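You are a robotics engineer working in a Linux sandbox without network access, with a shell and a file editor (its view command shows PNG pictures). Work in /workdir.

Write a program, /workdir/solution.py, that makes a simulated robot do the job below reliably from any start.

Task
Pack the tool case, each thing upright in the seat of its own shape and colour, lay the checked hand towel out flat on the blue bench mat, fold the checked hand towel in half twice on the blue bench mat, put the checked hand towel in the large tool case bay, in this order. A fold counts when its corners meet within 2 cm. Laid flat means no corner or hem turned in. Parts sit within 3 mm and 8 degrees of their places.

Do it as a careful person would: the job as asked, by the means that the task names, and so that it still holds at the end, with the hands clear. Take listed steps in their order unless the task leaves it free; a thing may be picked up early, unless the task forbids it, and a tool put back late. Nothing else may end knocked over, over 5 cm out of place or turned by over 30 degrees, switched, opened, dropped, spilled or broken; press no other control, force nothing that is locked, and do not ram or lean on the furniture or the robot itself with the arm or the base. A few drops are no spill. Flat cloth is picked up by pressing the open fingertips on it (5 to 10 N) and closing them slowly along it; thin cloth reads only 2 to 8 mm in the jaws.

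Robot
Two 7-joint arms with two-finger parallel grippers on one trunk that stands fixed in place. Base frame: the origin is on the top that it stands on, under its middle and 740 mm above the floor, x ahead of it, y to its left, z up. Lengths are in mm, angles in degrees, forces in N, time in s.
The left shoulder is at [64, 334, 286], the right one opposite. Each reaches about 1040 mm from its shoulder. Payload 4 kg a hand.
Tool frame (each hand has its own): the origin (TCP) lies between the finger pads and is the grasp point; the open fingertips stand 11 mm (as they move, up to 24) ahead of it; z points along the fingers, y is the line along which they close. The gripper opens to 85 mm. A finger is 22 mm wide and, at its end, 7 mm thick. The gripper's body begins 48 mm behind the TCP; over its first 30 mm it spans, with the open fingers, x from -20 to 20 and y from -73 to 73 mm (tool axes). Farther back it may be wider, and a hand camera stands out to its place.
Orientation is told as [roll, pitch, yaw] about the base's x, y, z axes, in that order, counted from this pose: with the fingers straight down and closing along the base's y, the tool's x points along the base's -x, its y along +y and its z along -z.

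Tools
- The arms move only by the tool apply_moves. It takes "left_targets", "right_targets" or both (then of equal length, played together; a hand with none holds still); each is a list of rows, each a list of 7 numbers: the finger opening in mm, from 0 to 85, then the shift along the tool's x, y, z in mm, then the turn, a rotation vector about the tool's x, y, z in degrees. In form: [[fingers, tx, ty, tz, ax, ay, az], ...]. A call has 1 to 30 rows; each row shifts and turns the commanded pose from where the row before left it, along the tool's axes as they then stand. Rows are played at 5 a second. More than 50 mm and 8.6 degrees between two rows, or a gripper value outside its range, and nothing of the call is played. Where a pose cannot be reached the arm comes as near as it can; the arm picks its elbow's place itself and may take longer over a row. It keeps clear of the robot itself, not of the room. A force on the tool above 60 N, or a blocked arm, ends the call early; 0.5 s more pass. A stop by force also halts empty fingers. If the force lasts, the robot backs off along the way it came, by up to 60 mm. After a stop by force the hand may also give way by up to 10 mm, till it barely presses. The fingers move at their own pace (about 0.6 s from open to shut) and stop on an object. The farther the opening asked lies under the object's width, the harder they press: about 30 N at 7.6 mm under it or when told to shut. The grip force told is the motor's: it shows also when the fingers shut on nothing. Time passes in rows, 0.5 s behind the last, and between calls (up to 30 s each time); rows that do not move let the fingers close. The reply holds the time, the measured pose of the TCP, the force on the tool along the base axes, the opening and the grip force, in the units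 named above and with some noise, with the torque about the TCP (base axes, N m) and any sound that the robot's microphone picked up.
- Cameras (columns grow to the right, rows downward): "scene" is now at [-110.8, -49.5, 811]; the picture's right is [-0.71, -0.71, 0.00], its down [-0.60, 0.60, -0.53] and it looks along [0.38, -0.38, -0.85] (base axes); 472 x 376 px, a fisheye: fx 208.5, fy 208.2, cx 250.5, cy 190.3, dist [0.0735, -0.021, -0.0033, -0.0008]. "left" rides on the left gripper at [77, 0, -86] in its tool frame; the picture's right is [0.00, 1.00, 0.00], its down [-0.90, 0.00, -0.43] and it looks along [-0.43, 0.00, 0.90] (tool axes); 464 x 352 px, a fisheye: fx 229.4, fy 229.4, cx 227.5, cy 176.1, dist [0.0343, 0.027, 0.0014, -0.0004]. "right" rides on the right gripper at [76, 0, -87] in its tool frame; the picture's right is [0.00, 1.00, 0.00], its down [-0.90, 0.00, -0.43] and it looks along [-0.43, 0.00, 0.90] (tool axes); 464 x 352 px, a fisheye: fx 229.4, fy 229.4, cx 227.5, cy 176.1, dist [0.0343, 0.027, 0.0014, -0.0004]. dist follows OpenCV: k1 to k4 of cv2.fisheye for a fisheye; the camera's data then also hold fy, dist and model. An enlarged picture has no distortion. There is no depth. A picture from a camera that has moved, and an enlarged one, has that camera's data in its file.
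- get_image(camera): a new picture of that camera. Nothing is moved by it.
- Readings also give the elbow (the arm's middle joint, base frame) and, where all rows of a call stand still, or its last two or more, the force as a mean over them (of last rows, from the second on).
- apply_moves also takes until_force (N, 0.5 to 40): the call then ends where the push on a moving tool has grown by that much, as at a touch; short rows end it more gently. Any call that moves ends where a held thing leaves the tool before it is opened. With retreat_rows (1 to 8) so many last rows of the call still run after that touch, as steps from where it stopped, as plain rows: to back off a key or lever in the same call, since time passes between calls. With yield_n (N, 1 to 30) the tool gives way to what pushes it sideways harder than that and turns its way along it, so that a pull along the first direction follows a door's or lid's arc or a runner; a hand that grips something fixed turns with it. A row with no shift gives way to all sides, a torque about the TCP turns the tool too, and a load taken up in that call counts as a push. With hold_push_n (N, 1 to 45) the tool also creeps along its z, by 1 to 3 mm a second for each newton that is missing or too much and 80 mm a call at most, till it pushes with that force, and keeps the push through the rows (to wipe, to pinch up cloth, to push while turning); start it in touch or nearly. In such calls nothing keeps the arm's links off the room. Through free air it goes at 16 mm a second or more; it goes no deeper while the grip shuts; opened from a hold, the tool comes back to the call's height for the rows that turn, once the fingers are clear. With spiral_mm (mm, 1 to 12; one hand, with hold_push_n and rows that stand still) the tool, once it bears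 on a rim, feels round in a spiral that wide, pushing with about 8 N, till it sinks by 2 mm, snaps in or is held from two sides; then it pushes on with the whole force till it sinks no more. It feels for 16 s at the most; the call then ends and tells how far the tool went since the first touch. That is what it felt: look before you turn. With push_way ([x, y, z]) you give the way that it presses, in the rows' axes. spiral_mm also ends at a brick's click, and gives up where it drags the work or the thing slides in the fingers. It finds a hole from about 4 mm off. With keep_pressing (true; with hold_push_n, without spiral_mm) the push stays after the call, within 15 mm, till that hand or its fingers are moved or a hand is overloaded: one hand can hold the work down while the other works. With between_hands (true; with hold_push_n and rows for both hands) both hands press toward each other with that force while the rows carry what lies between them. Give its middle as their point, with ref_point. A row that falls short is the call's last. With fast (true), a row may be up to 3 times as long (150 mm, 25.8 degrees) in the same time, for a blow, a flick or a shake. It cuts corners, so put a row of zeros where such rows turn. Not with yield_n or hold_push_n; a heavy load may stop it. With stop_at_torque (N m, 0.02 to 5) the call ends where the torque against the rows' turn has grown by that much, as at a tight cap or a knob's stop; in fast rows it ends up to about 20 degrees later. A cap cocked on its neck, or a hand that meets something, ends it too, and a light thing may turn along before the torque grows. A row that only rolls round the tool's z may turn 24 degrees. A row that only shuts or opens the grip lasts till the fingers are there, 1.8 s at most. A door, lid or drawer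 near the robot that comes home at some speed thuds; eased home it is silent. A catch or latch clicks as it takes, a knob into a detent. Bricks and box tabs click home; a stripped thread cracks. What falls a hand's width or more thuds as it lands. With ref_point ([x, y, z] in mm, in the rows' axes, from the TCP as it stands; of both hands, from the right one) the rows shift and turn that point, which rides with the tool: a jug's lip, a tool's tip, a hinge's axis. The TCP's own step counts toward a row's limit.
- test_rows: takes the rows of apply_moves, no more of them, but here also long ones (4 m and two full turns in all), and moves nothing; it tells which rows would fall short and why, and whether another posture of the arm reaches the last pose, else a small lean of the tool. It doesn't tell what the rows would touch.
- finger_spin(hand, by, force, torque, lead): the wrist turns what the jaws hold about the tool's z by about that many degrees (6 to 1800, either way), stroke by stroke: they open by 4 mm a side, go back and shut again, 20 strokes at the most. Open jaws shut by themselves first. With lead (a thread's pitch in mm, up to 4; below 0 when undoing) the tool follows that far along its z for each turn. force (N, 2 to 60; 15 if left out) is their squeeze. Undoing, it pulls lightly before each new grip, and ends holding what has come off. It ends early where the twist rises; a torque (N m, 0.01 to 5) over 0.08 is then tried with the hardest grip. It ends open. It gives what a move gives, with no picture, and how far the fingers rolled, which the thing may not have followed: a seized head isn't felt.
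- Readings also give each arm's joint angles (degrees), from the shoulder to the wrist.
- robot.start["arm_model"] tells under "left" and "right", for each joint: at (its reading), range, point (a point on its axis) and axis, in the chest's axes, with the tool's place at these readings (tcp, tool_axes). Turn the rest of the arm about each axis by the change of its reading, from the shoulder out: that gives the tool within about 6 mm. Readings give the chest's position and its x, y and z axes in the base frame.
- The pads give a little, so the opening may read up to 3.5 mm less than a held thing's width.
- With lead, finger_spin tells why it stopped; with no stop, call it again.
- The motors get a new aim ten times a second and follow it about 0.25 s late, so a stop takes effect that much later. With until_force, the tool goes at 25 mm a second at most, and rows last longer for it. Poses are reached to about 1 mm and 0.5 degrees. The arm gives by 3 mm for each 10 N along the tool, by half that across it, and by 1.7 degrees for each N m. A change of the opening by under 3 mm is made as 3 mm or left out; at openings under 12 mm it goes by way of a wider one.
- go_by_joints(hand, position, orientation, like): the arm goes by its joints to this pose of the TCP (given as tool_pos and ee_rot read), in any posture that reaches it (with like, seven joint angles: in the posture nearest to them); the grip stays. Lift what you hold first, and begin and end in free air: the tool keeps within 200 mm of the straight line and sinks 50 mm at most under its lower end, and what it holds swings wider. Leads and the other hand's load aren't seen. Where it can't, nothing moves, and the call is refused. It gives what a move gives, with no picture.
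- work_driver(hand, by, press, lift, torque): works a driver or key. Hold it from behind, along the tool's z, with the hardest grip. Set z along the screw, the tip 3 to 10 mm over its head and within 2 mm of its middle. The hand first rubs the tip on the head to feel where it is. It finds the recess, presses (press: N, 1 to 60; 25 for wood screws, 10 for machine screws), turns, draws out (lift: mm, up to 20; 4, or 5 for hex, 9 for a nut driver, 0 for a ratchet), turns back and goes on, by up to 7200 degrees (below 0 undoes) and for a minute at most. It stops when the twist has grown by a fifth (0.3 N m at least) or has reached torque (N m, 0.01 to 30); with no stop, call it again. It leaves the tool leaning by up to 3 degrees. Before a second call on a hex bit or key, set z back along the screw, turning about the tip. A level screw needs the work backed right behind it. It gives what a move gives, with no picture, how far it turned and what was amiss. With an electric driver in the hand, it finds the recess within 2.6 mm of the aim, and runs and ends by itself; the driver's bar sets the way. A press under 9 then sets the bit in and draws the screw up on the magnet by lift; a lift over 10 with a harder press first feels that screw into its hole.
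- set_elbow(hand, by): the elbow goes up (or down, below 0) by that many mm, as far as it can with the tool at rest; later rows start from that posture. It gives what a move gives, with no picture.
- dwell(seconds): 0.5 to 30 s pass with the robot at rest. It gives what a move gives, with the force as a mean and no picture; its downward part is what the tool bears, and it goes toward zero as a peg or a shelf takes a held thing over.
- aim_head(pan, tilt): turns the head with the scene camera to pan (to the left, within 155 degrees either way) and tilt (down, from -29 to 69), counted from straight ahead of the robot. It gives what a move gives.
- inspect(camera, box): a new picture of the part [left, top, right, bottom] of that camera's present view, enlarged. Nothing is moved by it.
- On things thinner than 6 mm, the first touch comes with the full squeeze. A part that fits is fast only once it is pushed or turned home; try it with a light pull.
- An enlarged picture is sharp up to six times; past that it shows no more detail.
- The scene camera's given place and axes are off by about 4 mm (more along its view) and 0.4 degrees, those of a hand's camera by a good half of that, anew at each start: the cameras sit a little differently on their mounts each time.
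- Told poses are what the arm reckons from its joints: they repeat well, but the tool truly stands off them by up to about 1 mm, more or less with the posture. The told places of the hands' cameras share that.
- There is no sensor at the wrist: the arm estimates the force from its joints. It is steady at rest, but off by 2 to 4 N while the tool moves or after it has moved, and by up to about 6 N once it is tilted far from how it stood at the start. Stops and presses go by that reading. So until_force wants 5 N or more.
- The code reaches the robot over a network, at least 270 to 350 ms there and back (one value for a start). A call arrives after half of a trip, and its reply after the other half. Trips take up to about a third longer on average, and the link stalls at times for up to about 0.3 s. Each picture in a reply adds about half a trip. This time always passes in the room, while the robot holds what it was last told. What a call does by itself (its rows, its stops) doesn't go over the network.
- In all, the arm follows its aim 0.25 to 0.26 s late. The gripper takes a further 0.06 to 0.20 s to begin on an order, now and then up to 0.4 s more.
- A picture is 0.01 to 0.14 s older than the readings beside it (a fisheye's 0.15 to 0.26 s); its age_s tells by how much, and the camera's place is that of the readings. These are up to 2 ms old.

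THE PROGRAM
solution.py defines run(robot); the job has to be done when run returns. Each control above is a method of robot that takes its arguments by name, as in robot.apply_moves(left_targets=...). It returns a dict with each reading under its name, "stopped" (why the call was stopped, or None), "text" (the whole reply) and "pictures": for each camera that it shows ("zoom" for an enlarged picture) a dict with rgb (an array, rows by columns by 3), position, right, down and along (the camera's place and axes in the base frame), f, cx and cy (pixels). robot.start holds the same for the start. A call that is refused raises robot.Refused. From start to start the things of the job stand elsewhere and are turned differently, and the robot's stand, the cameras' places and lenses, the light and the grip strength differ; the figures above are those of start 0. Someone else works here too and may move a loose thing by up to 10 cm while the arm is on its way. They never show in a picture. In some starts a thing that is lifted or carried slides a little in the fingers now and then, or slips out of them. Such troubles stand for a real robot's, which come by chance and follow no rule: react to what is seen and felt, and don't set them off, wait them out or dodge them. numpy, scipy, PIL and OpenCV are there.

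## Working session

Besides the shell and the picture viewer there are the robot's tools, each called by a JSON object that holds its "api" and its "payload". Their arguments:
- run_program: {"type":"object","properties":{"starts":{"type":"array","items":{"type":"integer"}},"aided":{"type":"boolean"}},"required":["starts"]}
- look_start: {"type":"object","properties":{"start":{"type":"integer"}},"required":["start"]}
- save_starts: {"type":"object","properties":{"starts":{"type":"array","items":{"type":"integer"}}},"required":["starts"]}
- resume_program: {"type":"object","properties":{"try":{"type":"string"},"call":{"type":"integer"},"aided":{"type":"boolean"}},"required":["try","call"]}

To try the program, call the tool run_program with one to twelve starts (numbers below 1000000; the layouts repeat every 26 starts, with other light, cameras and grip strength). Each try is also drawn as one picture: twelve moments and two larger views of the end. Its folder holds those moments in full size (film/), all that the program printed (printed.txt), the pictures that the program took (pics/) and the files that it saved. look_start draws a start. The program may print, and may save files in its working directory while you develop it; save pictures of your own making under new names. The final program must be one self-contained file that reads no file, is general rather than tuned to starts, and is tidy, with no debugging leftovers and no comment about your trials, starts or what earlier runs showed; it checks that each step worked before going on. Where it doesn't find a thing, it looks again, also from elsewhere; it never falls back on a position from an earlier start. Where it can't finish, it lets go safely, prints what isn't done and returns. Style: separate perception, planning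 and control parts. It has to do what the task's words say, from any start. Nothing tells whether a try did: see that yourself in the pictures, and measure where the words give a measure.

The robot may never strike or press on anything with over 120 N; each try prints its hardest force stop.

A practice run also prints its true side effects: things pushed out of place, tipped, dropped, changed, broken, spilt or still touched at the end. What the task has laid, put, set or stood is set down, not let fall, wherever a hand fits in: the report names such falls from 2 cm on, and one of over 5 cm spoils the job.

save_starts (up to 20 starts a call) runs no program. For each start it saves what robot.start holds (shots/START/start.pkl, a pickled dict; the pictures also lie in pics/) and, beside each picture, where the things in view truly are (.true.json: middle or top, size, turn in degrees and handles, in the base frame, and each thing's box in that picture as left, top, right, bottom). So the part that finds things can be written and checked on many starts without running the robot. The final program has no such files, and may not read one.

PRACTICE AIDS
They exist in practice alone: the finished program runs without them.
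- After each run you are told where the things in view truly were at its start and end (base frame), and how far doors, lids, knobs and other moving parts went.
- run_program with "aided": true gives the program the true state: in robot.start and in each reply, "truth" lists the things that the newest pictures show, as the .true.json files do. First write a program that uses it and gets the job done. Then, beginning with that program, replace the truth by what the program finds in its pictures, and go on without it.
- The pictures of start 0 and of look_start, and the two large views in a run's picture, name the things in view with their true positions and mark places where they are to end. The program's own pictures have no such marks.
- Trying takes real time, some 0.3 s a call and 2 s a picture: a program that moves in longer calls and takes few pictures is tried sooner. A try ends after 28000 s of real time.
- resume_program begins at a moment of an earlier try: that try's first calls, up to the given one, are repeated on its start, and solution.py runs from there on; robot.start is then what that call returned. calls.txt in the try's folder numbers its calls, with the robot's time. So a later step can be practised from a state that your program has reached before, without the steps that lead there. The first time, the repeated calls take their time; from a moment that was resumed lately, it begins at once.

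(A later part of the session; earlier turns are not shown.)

View /workdir/view/a.png

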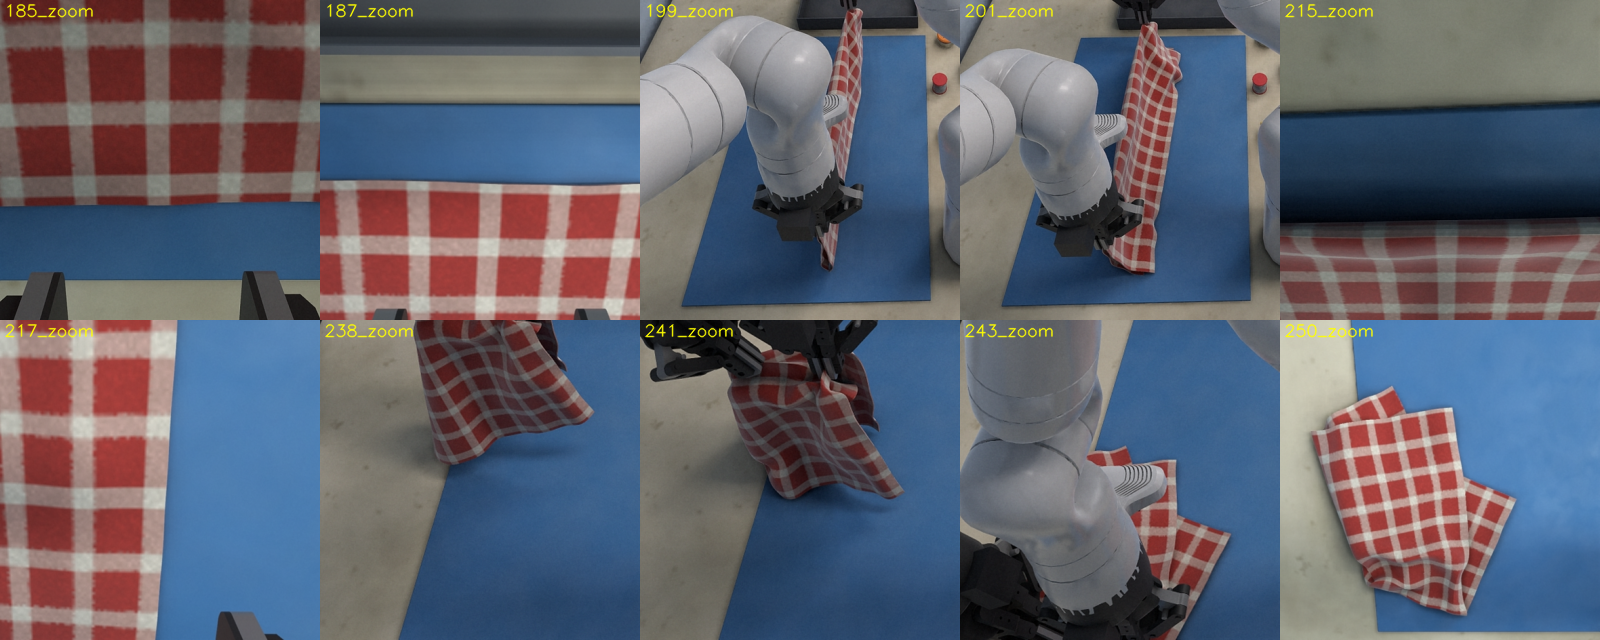

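```bash
cd /workdir; wc -l src/*.py dev/*.py; cat src/a_base.py src/g_control.py
```

```text
   176 src/a_base.py
   192 src/b_see.py
   240 src/c_things.py
   156 src/d_towel_see.py
   176 src/e_plan.py
   196 src/f_towel_plan.py
   151 src/g_control.py
   307 src/h_pack.py
   167 src/i_towel.py
    79 src/j_fold.py
    45 src/k_towel_job.py
     6 dev/ed.py
    99 dev/harness.py
    16 dev/lib.py
    15 dev/mont.py
     8 dev/oview.py
     9 dev/seq.py
    12 dev/sheet.py
    10 dev/t1.py
    10 dev/t10.py
    24 dev/t2.py
    15 dev/t3.py
     5 dev/t4.py
     5 dev/t5.py
    20 dev/t6.py
    17 dev/t7.py
    13 dev/t8.py
    16 dev/t9.py
    19 dev/tail_flat.py
     4 dev/tail_pack.py
    19 dev/tail_towel.py
   224 dev/tail_x.py
    49 dev/towel_trace.py
    16 dev/tv.py
    20 dev/tw.py
    28 dev/util.py
    48 dev/x1.py
   195 dev/xfold.py
   101 dev/xlib.py
    43 dev/xm.py
  2951 total
"""Pack the tool case, then spread, fold and stow the checked hand towel.

All work is done in a bench frame that is found from the blue mat: it shares the
base frame's origin and z, and its first axis runs along the mat toward the case.
Lengths are in mm, angles in degrees, forces in N.
"""
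from contextlib import suppress
from dataclasses import dataclass, replace
from functools import cached_property, lru_cache
from itertools import permutations

import cv2
import numpy as np
from scipy.ndimage import gaussian_filter1d, minimum_filter1d
from scipy.optimize import least_squares
from scipy.spatial.transform import Rotation


# =============================================================================
# The things of the job, and plain geometry
# =============================================================================

@dataclass(frozen=True)
class Kind:
    """A part: its footprint, its heights and how it and its seat look."""
    name: str
    length: float
    width: float
    body: float          # height of the body that the fingers can hold
    height: float        # height with knob, posts or prongs
    coloured_from: float  # the part shows its own colour from this height up
    hue: float = None    # None for white and grey things
    spread: float = 13   # how far the hue strays with the light
    round: bool = False
    posts: bool = False  # gold posts on top


KINDS = (
    Kind("meter battery", 46, 26, 17, 17, 0, hue=268, spread=24),
    Kind("tape roll", 50, 50, 19, 19, 0, hue=230, round=True),
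    Kind("flux tin", 38, 38, 22, 22, 16, hue=30, spread=14, round=True),
    Kind("fuse carton", 46, 26, 24, 24, 0, hue=128, spread=36),
    Kind("aerial splitter", 52, 30, 18, 28, 17, posts=True),
    Kind("solder reel", 28, 28, 30, 30, 28, hue=359, spread=16, round=True),
    Kind("signal finder", 82, 52, 28, 34, 0, hue=53, spread=15),
    Kind("power adaptor", 68, 40, 30, 46, 29),
)

MAT = Kind("bench mat", 456, 336, 3, 3, 0, hue=209)
CASE = Kind("tool case", 330, 250, 36, 36, 0)
CASE_FLOOR, CASE_WALL, BAY_LENGTH = 5.0, 5.0, 172.0
RIM_TOP, RIM_PLAY = 15.0, 1.5


def unit(angle):
    angle = np.radians(angle)
    return np.stack([np.cos(angle), np.sin(angle)], -1)


def heading(vector):
    return np.degrees(np.arctan2(vector[..., 1], vector[..., 0]))


def wrap(angle, period=360.0):
    return (angle + period / 2) % period - period / 2


def turned(points, angle):
    """Points in the plane, turned about the origin; both arguments broadcast."""
    c, s = np.cos(np.radians(angle)), np.sin(np.radians(angle))
    x, y = points[..., 0], points[..., 1]
    return np.stack([c * x - s * y, s * x + c * y], -1)


def norm(vectors):
    return np.linalg.norm(vectors, axis=-1)


def at_height(points, z):
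    points = np.asarray(points, float)
    return np.concatenate([points, np.broadcast_to(z, points.shape[:-1])[..., None]], -1)


def about_z(angle):
    return Rotation.from_euler("z", angle, degrees=True).as_matrix()


@dataclass(eq=False)
class Placed:
    """Where a part or its seat is: middle, direction of its length, height of its foot."""
    kind: Kind
    at: np.ndarray
    yaw: float = 0.0
    foot: float = 0.0
    score: float = 0.0

    def outward(self, points):
        """From the thing's own axes to the bench's."""
        return self.at + turned(np.asarray(points, float), self.yaw)

    def inward(self, points):
        return turned(points - self.at, -self.yaw)

    def beyond(self, points):
        """How far points in the plane lie outside the footprint; below 0 inside."""
        local = self.inward(points)
        if self.kind.round:
            return norm(local) - self.kind.length / 2
        over = np.abs(local) - np.array([self.kind.length, self.kind.width]) / 2
        return norm(np.maximum(over, 0)) + np.minimum(over.max(-1), 0)


def outline(kind, count=64):
    """Points round a part's footprint, with their outward normals."""
    if kind.round:
        normals = unit(np.arange(count) * 360.0 / count)
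        return normals * kind.length / 2, normals
    half = np.array([kind.length, kind.width]) / 2
    points, normals = [], []
    for axis in (0, 1):
        share = half[1 - axis] / half.sum()
        along = np.linspace(-1, 1, max(4, round(count * share / 2))) * (half[1 - axis] - 3)
        for sign in (-1, 1):
            normal = np.eye(2)[axis] * sign
            points.append(normal * half + np.outer(along, np.eye(2)[1 - axis]))
            normals.append(np.tile(normal, (len(along), 1)))
    return np.vstack(points), np.vstack(normals)


@dataclass(frozen=True, eq=False)
class Pose:
    """A hand's pose and opening.

    psi is the way that the hand's camera looks; it is not wrapped, so it also tells how
    far the wrist is wound. lean is the way and the angle of the fingers off straight down.
    """
    at: np.ndarray
    psi: float
    lean: np.ndarray = (0.0, 0.0)
    grip: float = 85.0

    @staticmethod
    def of(vector):
        return Pose(vector[:3], vector[3], vector[4:6], vector[6])

    def vector(self):
        return np.array([*self.at, self.psi, *self.lean, self.grip], float)

    def axes(self):
        tilt = Rotation.from_rotvec([self.lean[1], -self.lean[0], 0], degrees=True).as_matrix()
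        return tilt @ about_z(self.psi) @ FINGERS_DOWN

    def but(self, z=None, **changes):
        pose = replace(self, **changes)
        return pose if z is None else replace(pose, at=at_height(pose.at[:2], z))

    def shifted(self, x=0.0, y=0.0, z=0.0):
        return self.but(at=np.add(self.at, [x, y, z]))

    def backed(self, distance):
        return self.but(at=self.at - distance * self.axes()[:, 2])

    def carried(self, source, target, turn):
        """The pose that takes what is held from one foot point to another, upright."""
        return self.but(at=target + about_z(turn) @ (self.at - source), psi=self.psi + turn,
                        lean=turned(np.asarray(self.lean, float), turn))


HANDS = ("left", "right")
FINGERS_DOWN = np.diag([-1.0, 1.0, -1.0])
HAND_CAMERA = np.array([75.7, 0.0, -86.2])


def tip_reach(opening):
    """How far the fingertips stand ahead of the TCP: they swing forward as they close."""
    return 11 + 0.93 * (np.sqrt(57.15 ** 2 - (opening / 2 - 5) ** 2) - 43.1)


# =============================================================================
# Control: arms and cameras
# =============================================================================

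class Trouble(Exception):
    """A step didn't work out."""


class Arms:
    """Moves the hands to poses in the bench frame, and takes their cameras' pictures."""

    def __init__(self, robot):
        self.robot, self.state = robot, robot.start
        self.grip = {hand: 85.0 for hand in HANDS}
        self.camera_error = {hand: np.zeros(6) for hand in HANDS}
        self.cameras = {}
        self.set_frame(0.0)

    def set_frame(self, yaw):
        self.frame = about_z(yaw)
        start = self.robot.start
        chest = (np.array(start["chest position"]) @ self.frame, self.frame.T @ np.array(start["chest axes"]).T)
        self.reach = {hand: Reach(start["arm_model"][hand], *chest) for hand in HANDS}
        self.psi = {}

    def pose(self, hand):
        """The hand's measured pose, with the opening that it was last told."""
        turn = Rotation.from_euler("xyz", self.state[hand + "_ee_rot"], degrees=True).as_matrix()
        axes = self.frame.T @ turn @ FINGERS_DOWN
        lean = unit(heading(axes[:2, 2])) * np.degrees(np.arccos(np.clip(-axes[2, 2], -1, 1)))
        pose = Pose(np.array(self.state[hand + "_tool_pos"]) @ self.frame, 0.0, lean, self.grip[hand])
        spin = FINGERS_DOWN @ pose.axes().T @ axes @ FINGERS_DOWN
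        pose = pose.but(psi=heading(spin[:2, 0]))
        if hand not in self.psi:
            return self.reach[hand].unwound(pose)
        return pose.but(psi=self.psi[hand] + wrap(pose.psi - self.psi[hand]))

    def width(self, hand):
        return self.state[hand + "_gripper_width"]

    def force(self, hand):
        return np.array(self.state[hand + "_contact_force"]) @ self.frame

    def _steps(self, paths, step, turn):
        """Waypoints cut into rows that both hands play together, each list led by the present pose."""
        lines = {hand: [self.pose(hand).vector()] for hand in paths}
        for targets in zip(*paths.values()):
            changes = {hand: target.vector() - lines[hand][-1] for hand, target in zip(paths, targets)}
            count = max(max(norm(c[:3]) / step, (abs(c[3]) + norm(c[4:6])) / turn) for c in changes.values())
            count = max(1, int(np.ceil(count - 0.03)))
            for hand, change in changes.items():
                lines[hand] += list(lines[hand][-1] + np.outer(np.arange(1, count + 1) / count, change))
        return {hand: [Pose.of(vector) for vector in line] for hand, line in lines.items()}

    @staticmethod
    def _rows(poses):
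        rows = []
        for before, after in zip(poses, poses[1:]):
            axes = before.axes()
            turn = Rotation.from_matrix(axes.T @ after.axes()).as_rotvec(degrees=True)
            rows.append([float(x) for x in (np.clip(after.grip, 0, 85), *((after.at - before.at) @ axes), *turn)])
        return rows

    def move(self, paths, step=45.0, **options):
        """Play each hand's list of poses; False if the move was stopped on the way."""
        lines = self._steps(paths, step, 8.0)
        count = len(next(iter(lines.values()))) - 1
        for first in range(0, count, 30):
            chunk = {hand: line[first:first + 31] for hand, line in lines.items()}
            self.state = self.robot.apply_moves(
                **{hand + "_targets": self._rows(poses) for hand, poses in chunk.items()}, **options)
            for hand, poses in chunk.items():
                self.grip[hand], self.psi[hand] = poses[-1].grip, poses[len(poses) // 2].psi
            if self.state["stopped"]:
                return False
        return True

    def go(self, paths, step=45.0):
        """A move through free air."""
        if not self.move(paths, step):
            raise Trouble(f"a move was stopped: {self.state['stopped']}")

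    def rest(self):
        self.state = self.robot.dwell(seconds=0.5)

    def settle(self, hand, pose):
        """Go to a pose, and once more if the hand comes to rest beside it."""
        for _ in range(3):
            self.go({hand: [pose]}, 25.0)
            now = self.pose(hand)
            if norm((now.at - pose.at)[:2]) < 0.8 and abs(now.psi - pose.psi) < 1:
                break

    def raise_elbow(self, hand):
        """Undo the sideways drift of the elbow that long ways leave behind."""
        if abs(self.state[hand + "_joint angles"][2]) > 25:
            with suppress(self.robot.Refused):
                self.state = self.robot.set_elbow(hand=hand, by=150)

    def tuck_left_elbow(self):
        """Swing the left elbow toward the middle, away from the wall that it drifts to."""
        joints = list(self.state["left_joint angles"])
        if joints[2] < 3:
            joints[2] += 2.6 * (12 - joints[2])
            with suppress(self.robot.Refused):
                self.state = self.robot.go_by_joints(hand="left", position=self.state["left_tool_pos"],
                                                     orientation=self.state["left_ee_rot"], like=joints)

    def can(self, paths):
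        lines = self._steps(paths, 400.0, 45.0)
        try:
            reply = self.robot.test_rows(**{hand + "_targets": self._rows(line) for hand, line in lines.items()})
        except self.robot.Refused:
            return False
        return "fall short" not in reply["text"]

    def _view(self, picture, camera):
        axes = self.frame.T @ np.array([picture["right"], picture["down"], picture["along"]], float).T
        if camera not in HANDS:
            return View(picture, np.array(picture["position"]) @ self.frame, axes)
        pose = self.pose(camera)
        solids = [pose.at + solid @ pose.axes().T for solid in hand_solids(round(self.width(camera)))[:5]]
        view = View(picture, pose.at + pose.axes() @ HAND_CAMERA, axes, solids)
        return view.corrected(self.camera_error[camera])

    def wide_view(self, camera):
        self.rest()
        view = self._view(self.robot.get_image(camera=camera)["pictures"][camera], camera)
        if camera in HANDS:
            self.cameras[camera] = (view.picture, self.pose(camera).axes().T @ view.axes)
        return view

    def camera_at(self, hand, pose):
        """The hand's camera as it would stand at a pose."""
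        if hand not in self.cameras:
            self.wide_view(hand)
        picture, axes = self.cameras[hand]
        return View(picture, pose.at + pose.axes() @ HAND_CAMERA, pose.axes() @ axes)

    def close_view(self, hand, middle, radius, z=0.0):
        """An enlarged picture of a circle on the bench."""
        camera = self.camera_at(hand, self.pose(hand))
        size = np.array(camera.picture["rgb"].shape[1::-1])
        pixels = np.clip(camera.pixels(at_height(middle + radius * unit(np.arange(0, 360, 30)), z)), 0, size)
        side = np.clip(np.ptp(pixels, axis=0).max(), 60, 320)
        corner = np.clip((pixels.min(0) + pixels.max(0) - side) / 2, 0, size - side)
        box = [int(x) for x in (*corner, *(corner + side))]
        self.rest()
        return self._view(self.robot.inspect(camera=hand, box=box)["pictures"]["zoom"], hand)
```

```bash
cd /workdir; cat src/f_towel_plan.py src/i_towel.py
```

```text
# =============================================================================
# Planning: where to pinch the towel, and how to lay it
# =============================================================================

PINCH_OPENING, PINCH_DEPTH = 40.0, 15.5
ALONG, ACROSS = np.eye(2)


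@dataclass(eq=False)
class Pinch:
    """A place to gather the cloth, the way that the gathered ridge runs, and the tip that it goes by."""
    at: np.ndarray
    ridge: float
    tip: Tip = None
    opening: float = PINCH_OPENING


@dataclass(eq=False)
class Hold:
    """One or two pinches to hang the towel from; body is the way in which it lies from them."""
    name: str
    pinches: list
    body: np.ndarray
    drop: float
    worth: float


def corner_pinch(cloth, tip, inset=20.0):
    """A pinch beside a corner, or across it where it is folded to a narrow point."""
    if tip.angle < 62:
        return Pinch(tip.at + (inset + 5) * tip.inward, heading(tip.inward), tip)
    along = tip.sides[np.argmax(tip.hems)]
    return hem_pinch(cloth, tip, along, turned(along, 90) * np.sign(tip.inward @ turned(along, 90)), inset)


def hem_pinch(cloth, tip, along, body, inset):
    """A pinch on a hem, this far from a tip, with the outer finger just off the cloth."""
    depths = np.arange(-25.0, 30.0)
    line = tip.at + inset * along + np.outer(depths, body)
    on = cloth.covers(line)
    return Pinch(line[np.argmax(on) if on.any() else 25] + PINCH_DEPTH * body, heading(along), tip)


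def holds(cloth, missed=()):
    """The ways to pick the towel up that should open it further, the most promising first.

    missed lists the places at which pinches have come to nothing.
    """
    def misses(*tips):
        return sum(norm(tip.at - place) < 30 for tip in tips for place in missed)

    def inset(tip):
        return 20.0 + 16 * (misses(tip) % 3)

    found = []
    for a, b in permutations(cloth.tips, 2):
        gap, way = norm(b.at - a.at), unit(heading(b.at - a.at))
        side = np.argmax(a.sides @ way)
        body = turned(way, 90) * np.sign(a.sides[1 - side] @ turned(way, 90))
        if -45 < gap - TOWEL_LENGTH < 18 and a.sides[side] @ way > 0.93 and a.sure >= b.sure:
            hem = cloth.hem_between(a.at, b.at, body)
            if a.sure * hem > 0.15:
                pinches = [hem_pinch(cloth, a, way, body, inset(a)), hem_pinch(cloth, b, -way, body, inset(b))]
                worth = 1.5 + a.sure + hem + b.sure + 2 * (cloth.spread > 0.9 and body[1] > 0) - misses(a, b)
                found.append(Hold("long hem", pinches, body, TOWEL_WIDTH, worth))
        if gap > TOWEL_LENGTH + 22 and way[0] > 0:
            pinches = [corner_pinch(cloth, tip, inset(tip)) for tip in (a, b)]
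            worth = 1.5 + ramp(gap, TOWEL_LENGTH, TOWEL_DIAGONAL) + (a.sure + b.sure) / 4 - 0.6 * misses(a, b)
            found.append(Hold("diagonal", pinches, turned(way, -90), 230.0, worth))
    for tip in cloth.tips:
        worth = tip.sure + norm(tip.at - cloth.middle) / 500 + 0.2 * ramp(tip.angle, 120, 70) - 0.35 * misses(tip)
        found.append(Hold("corner", [corner_pinch(cloth, tip, inset(tip))], tip.inward, TOWEL_DIAGONAL + 5, worth))
    found += [Hold("heap", [Pinch(cloth.middle, ridge, opening=60.0)], ALONG, TOWEL_LENGTH, -1.0) for ridge in (0, 90)]
    return sorted(found, key=lambda hold: -hold.worth)


def laying(end, trailing, drop, steps=4):
    """Poses that let hanging cloth down along a slope, so that it trails flat behind the hand."""
    return [end.shifted(*(trailing * share * (drop + 20)), share * drop) for share in np.linspace(1, 0, steps + 1)]


@dataclass(eq=False)
class Scoop:
    """A hold on an edge: one finger pins the cloth, and the other sweeps the edge up against it.

    The hold lies inset along the edge from a corner. side is the fingers' lean along the edge.
    """
    corner: np.ndarray
    along: np.ndarray
    body: np.ndarray
    inset: float
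    opening: float
    psi: float
    side: float = 0.0

    @property
    def edge(self):
        return self.corner + self.inset * self.along

    @property
    def intake(self):
        """How much cloth the fingers gather."""
        return self.opening - 13

    def tips_at(self, point, z, lean=0.0, grip=0.0):
        pose = Pose(np.zeros(3), self.psi, lean * self.body + self.side * unit(self.psi), grip)
        dip = grip / 2 * unit(lean)[1] + 11 * abs(unit(self.side)[1])
        return pose.but(at=at_height(point, z + dip) - tip_reach(grip) * pose.axes()[:, 2])

    def pose(self):
        return self.tips_at(self.edge + (self.opening / 2 - 5) * self.body, MAT.height + 2,
                            4.0 * (self.opening > PINCH_OPENING), self.opening)

    def held(self, distance, height):
        """The shut fingers, this far inward of the edge's place and this high over the mat."""
        return self.tips_at(self.edge + distance * self.body, MAT.height + height)

    def moved(self, source, target, turn):
        return replace(self, corner=target + turned(self.corner - source, turn), along=turned(self.along, turn),
                       body=turned(self.body, turn), psi=self.psi + turn)


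def middle_of(scoops):
    return np.mean([scoop.corner for scoop in scoops.values()], 0)


def laid_at(scoops, middle, body):
    """Both hands' holds, with the edge's middle at a place and the cloth lying this way from it."""
    turn = wrap(heading(body) - heading(scoops["right"].body))
    return {hand: scoop.moved(middle_of(scoops), middle, turn) for hand, scoop in scoops.items()}


def laid_on(scoops, free):
    """Both hands' holds, with their corners as near to the free ones as their spacing lets them be."""
    now, wanted = (pair["right"].corner - pair["left"].corner for pair in (scoops, free))
    return laid_at(scoops, middle_of(free), turned(scoops["right"].body, wrap(heading(wanted) - heading(now))))


@dataclass(eq=False)
class Fold:
    """An edge is lifted till the towel hangs; its lower half is laid down, and the edge back onto that."""
    scoops: dict
    length: float
    middle: np.ndarray
    body: np.ndarray

    def rise(self, start, end):
        hang = self.length - start.intake
        return [start.held(start.intake, 20), start.held(start.intake + 0.3 * hang, 0.7 * hang),
                end.held(20, hang + 45), end.held(-25, hang + 40)]

    def lower_half(self, end):
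        return [end.held(self.length / 2 + 15, self.length / 2 - end.intake)]

    def upper_half(self, end):
        return [end.held((self.length / 2 + end.intake) / 2, (self.length / 2 - end.intake) / 2 + 10),
                end.held(end.intake, 10)]


def first_fold(cloth, mat):
    """Along the towel's length, by the corners of its far hem."""
    _, _, right, left = cloth.corners(ALONG)
    way = unit(heading(right - left))
    scoops = {hand: Scoop(corner, along, turned(way, -90), 12.0, PINCH_OPENING, heading(way) + 180)
              for hand, corner, along in (("left", left, way), ("right", right, -way))}
    return Fold(scoops, TOWEL_WIDTH, mat.outward([0, 125]), -ACROSS)


def second_fold(cloth, mat):
    """Across the strip, by its near end; the left hand leans in, to leave the right one room."""
    right, far, _, left = cloth.corners(ALONG)
    body = unit(heading(far - right))
    way, psi = turned(body, 90), heading(body) + 270
    scoops = {"left": Scoop(left, -way, body, 22.0, 58.0, psi, 28.0), "right": Scoop(right, way, body, 14.0, 58.0, psi)}
    return Fold(scoops, TOWEL_LENGTH, mat.outward([-110, 70]), ALONG)


def packet_hold(cloth):
    """A deep hold on the open end of the folded towel."""
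    right, far, _, left = cloth.corners(ALONG)
    body = unit(heading(far - right))
    return Scoop(left, turned(body, -90), body, 58.0, 66.0, heading(body) + 270)


def into_bay(start, case):
    """The hold where it ends in the bay, the way there, and the way down."""
    length, body = TOWEL_LENGTH / 2, unit(case.body.yaw - 90)
    end = start.moved(start.corner + TOWEL_WIDTH / 4 * start.along, case.bay_middle() - length / 2 * body,
                      wrap(heading(body) - heading(start.body)))
    hang = length - start.intake
    way = [start.held(start.intake, 20), start.held(start.intake + 0.3 * hang, 0.7 * hang),
           start.held(start.intake + 0.6 * hang, hang + 70), end.held(length + 5, hang + 70)]
    down = [end.held(length + 5, hang + 20), end.held(start.intake + hang / 2, hang / 2 + 8), end.held(start.intake, 14)]
    return end, way, down


# =============================================================================
# The job: spreading, folding and stowing the towel
# =============================================================================

class TowelHands:
    """Looks at the towel, pinches it and lets it go."""

    def __init__(self, bench):
        self.bench, self.arms = bench, bench.arms
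        self.far_side = bench.mat.at[1] + MAT.width / 2 + 150

    def find(self):
        """Find the towel in a wide picture, from over the mat or from beside it."""
        mat = self.bench.mat
        for offset in ((230, 200), (60, 100), (230, -100), (400, 200), (-100, 200)):
            if self.bench.go_to_look(mat.outward(offset), 350):
                cloth = Cloth.find(self.arms.wide_view("right"), mat.outward([100, 70]), 900, mat)
                if cloth and cloth.spread > 0.08:
                    return cloth.middle, 170.0
        raise Trouble("the towel is not to be seen")

    def look(self, middle=None, radius=280.0):
        """The whole towel from above, with the hands out of the way."""
        self.bench.park("left")
        for _ in range(4):
            if middle is None:
                middle, radius = self.find()
            psi, cloth = 270 if radius > 180 else 180, None
            spot = np.minimum(middle + 0.2 * radius * unit(psi), [np.inf, self.far_side - 110])
            if self.bench.go_to_look(spot, 340, psi):
                view = self.arms.close_view("right", middle, radius + 20)
                cloth = Cloth.find(view, middle, 2 * radius + 120, self.bench.mat)
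            if cloth and cloth.whole:
                self.far_side = max(self.far_side, cloth.outline[:, 1].max() - 40)
                return cloth
            middle, radius = (cloth.middle, min(300.0, radius + 60)) if cloth else (None, None)
        raise Trouble("the towel can't be seen whole")

    def pinch_pose(self, pinch, flip=0):
        z = self.bench.foot_at(pinch.at) + tip_reach(pinch.opening) + 2
        return Pose(at_height(pinch.at, z), pinch.ridge + flip, grip=pinch.opening)

    def has_room(self, pose):
        points = pose.at + np.vstack(hand_solids(pose.grip)) @ pose.axes().T
        things = self.bench.case.walls() + [self.bench.case.seat(kind) for kind in self.bench.case.layout]
        return max(points[:, 1].max(), pose.at[1] + 60) < self.far_side and clearance(pose, things) > 3

    def hover(self, poses):
        """The right hand goes first, since it stands over the towel."""
        arms = self.arms
        arms.go({"right": [poses["right"].backed(90)]})
        arms.raise_elbow("right")
        if "left" in poses:
            arms.tuck_left_elbow()
            arms.go({"left": [poses["left"].backed(90)]})
            arms.tuck_left_elbow()

    def correction(self, hand, tip):
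        """How far a tip lies from where it was seen before, by a look from close by."""
        view = self.arms.close_view(hand, tip.at, 75)
        cloth = Cloth.find(view, tip.at, 200, self.bench.mat)
        shifts = [other.at - tip.at for other in cloth.tips if other.inward @ tip.inward > 0.7] if cloth else []
        shift = min(shifts, key=norm, default=None)
        if shift is not None and norm(shift) < 22:
            return shift
        if cloth and norm(cloth.outline - tip.at).min() < 12:
            return np.zeros(2)
        raise Trouble("it is not where it was")

    def pinch(self, poses):
        """Press the open fingertips on the cloth and close them along it."""
        arms = self.arms
        arms.go({hand: [pose.shifted(z=25)] for hand, pose in poses.items()})
        arms.move({hand: [pose] for hand, pose in poses.items()}, 5.0, until_force=10)
        rows = {hand: [arms.pose(hand)] * 4 + [arms.pose(hand).but(grip=0)] * 3 for hand in poses}
        arms.move(rows, hold_push_n=7)
        self.squeeze(poses)

    def squeeze(self, hands):
        """Wait till the shut fingers press with their full force."""
        for _ in range(4):
            if min(self.arms.state[hand + "_gripper_force"] for hand in hands) > 15:
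                break
            self.arms.rest()
        self.still_holding(hands)

    def still_holding(self, hands):
        if any(self.arms.width(hand) < 1.5 for hand in hands):
            raise Trouble("the fingers hold no cloth")

    def release(self, hands):
        opened = {hand: self.arms.pose(hand).but(grip=PINCH_OPENING + 6) for hand in hands}
        self.arms.move({hand: [pose, pose.shifted(z=30), pose.but(z=max(pose.at[2] + 30, 110))]
                        for hand, pose in opened.items()}, 25.0)


class Spreader:
    """Opens the towel out by hanging it from its corners and laying it down again."""

    def __init__(self, hands):
        self.hands, self.bench, self.arms = hands, hands.bench, hands.arms
        self.missed = []

    def run(self, cloth):
        """Pick the towel up and lay it down once; tells where it should then lie."""
        hold, poses, paths = self.plan(cloth)
        self.missed += [pinch.tip.at for pinch in hold.pinches if pinch.tip]
        middle = self.carry_out(hold, poses, paths)
        self.missed = []
        return middle

    def ends(self, hold, pinches):
        """Where the pinches are to be set down, and the way in which the towel then trails from them."""
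        mat = self.bench.mat
        if len(pinches) == 1:
            return [mat.outward([-222, 65])], unit(20.0)
        span = pinches[1].at - pinches[0].at
        trailing = ACROSS * np.sign(hold.body @ turned(span, 90))
        row = 7 - (TOWEL_WIDTH / 2 - PINCH_DEPTH) if trailing[1] > 0 else hold.drop + 15
        return [mat.outward([side * norm(span) / 2, row]) for side in (-1, 1)], trailing

    def path(self, hand, pose, end, turn, trailing, drop):
        """From the pinch up till the towel hangs free, round to the slope, and down it."""
        held, reach = pose.but(grip=0), self.arms.reach[hand]
        last = held.but(at=at_height(end, MAT.height + tip_reach(0) + 4), psi=pose.psi + turn)
        slope = laying(last, trailing, drop)
        room = self.hands.far_side - 70
        slope = [p.but(at=np.minimum(p.at, [np.inf, room, np.inf])) for p in slope]
        rise = [held.shifted(z=40), held.but(at=(held.at + slope[0].at) / 2).but(z=0.75 * drop)]
        return [reach.eased(p, 15.0) for p in rise + slope]

    def plan(self, cloth):
        """The most promising hold that the arms can make, with its poses and paths."""
        for hold in holds(cloth, self.missed):
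            pinches = sorted(hold.pinches, key=lambda pinch: pinch.at @ [1, -0.5])
            hold = replace(hold, pinches=pinches)
            ends, trailing = self.ends(hold, pinches)
            turn = wrap(heading(trailing) - heading(hold.body))
            poses, paths = {}, {}
            for hand, pinch, end in zip(HANDS[-len(pinches):], pinches, ends):
                reach, options = self.arms.reach[hand], []
                for flip in (0, 180):
                    pose = reach.unwound(self.hands.pinch_pose(pinch, flip))
                    path = self.path(hand, pose, end, turn, trailing, hold.drop)
                    cost = max(arm_cost(reach, pose), *(abs(reach.winding(p)) / 100 for p in path))
                    if cost < np.inf and self.hands.has_room(pose) and all(abs(reach.winding(p)) < 168 for p in path):
                        options.append((cost, pose, path))
                if options:
                    _, poses[hand], paths[hand] = min(options, key=lambda option: option[0])
            if len(poses) == len(pinches) and self.arms.can(
                    {hand: [poses[hand].but(z=110), poses[hand]] + paths[hand] for hand in poses}):
                return hold, poses, paths
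        raise Trouble("no hold on it is in reach")

    def carry_out(self, hold, poses, paths):
        hands = self.hands
        hands.hover(poses)
        shifts = {hand: hands.correction(hand, pinch.tip) if pinch.tip else np.zeros(2)
                  for hand, pinch in zip(poses, hold.pinches)}
        hands.pinch({hand: pose.shifted(*shifts[hand]) for hand, pose in poses.items()})
        self.arms.go({hand: path[:3] for hand, path in paths.items()}, 35.0)
        hands.still_holding(poses)
        self.arms.go({hand: path[3:] for hand, path in paths.items()}, 28.0)
        hands.release(poses)
        return np.mean([pose.at[:2] for path in paths.values() for pose in path[2:]], 0)
```

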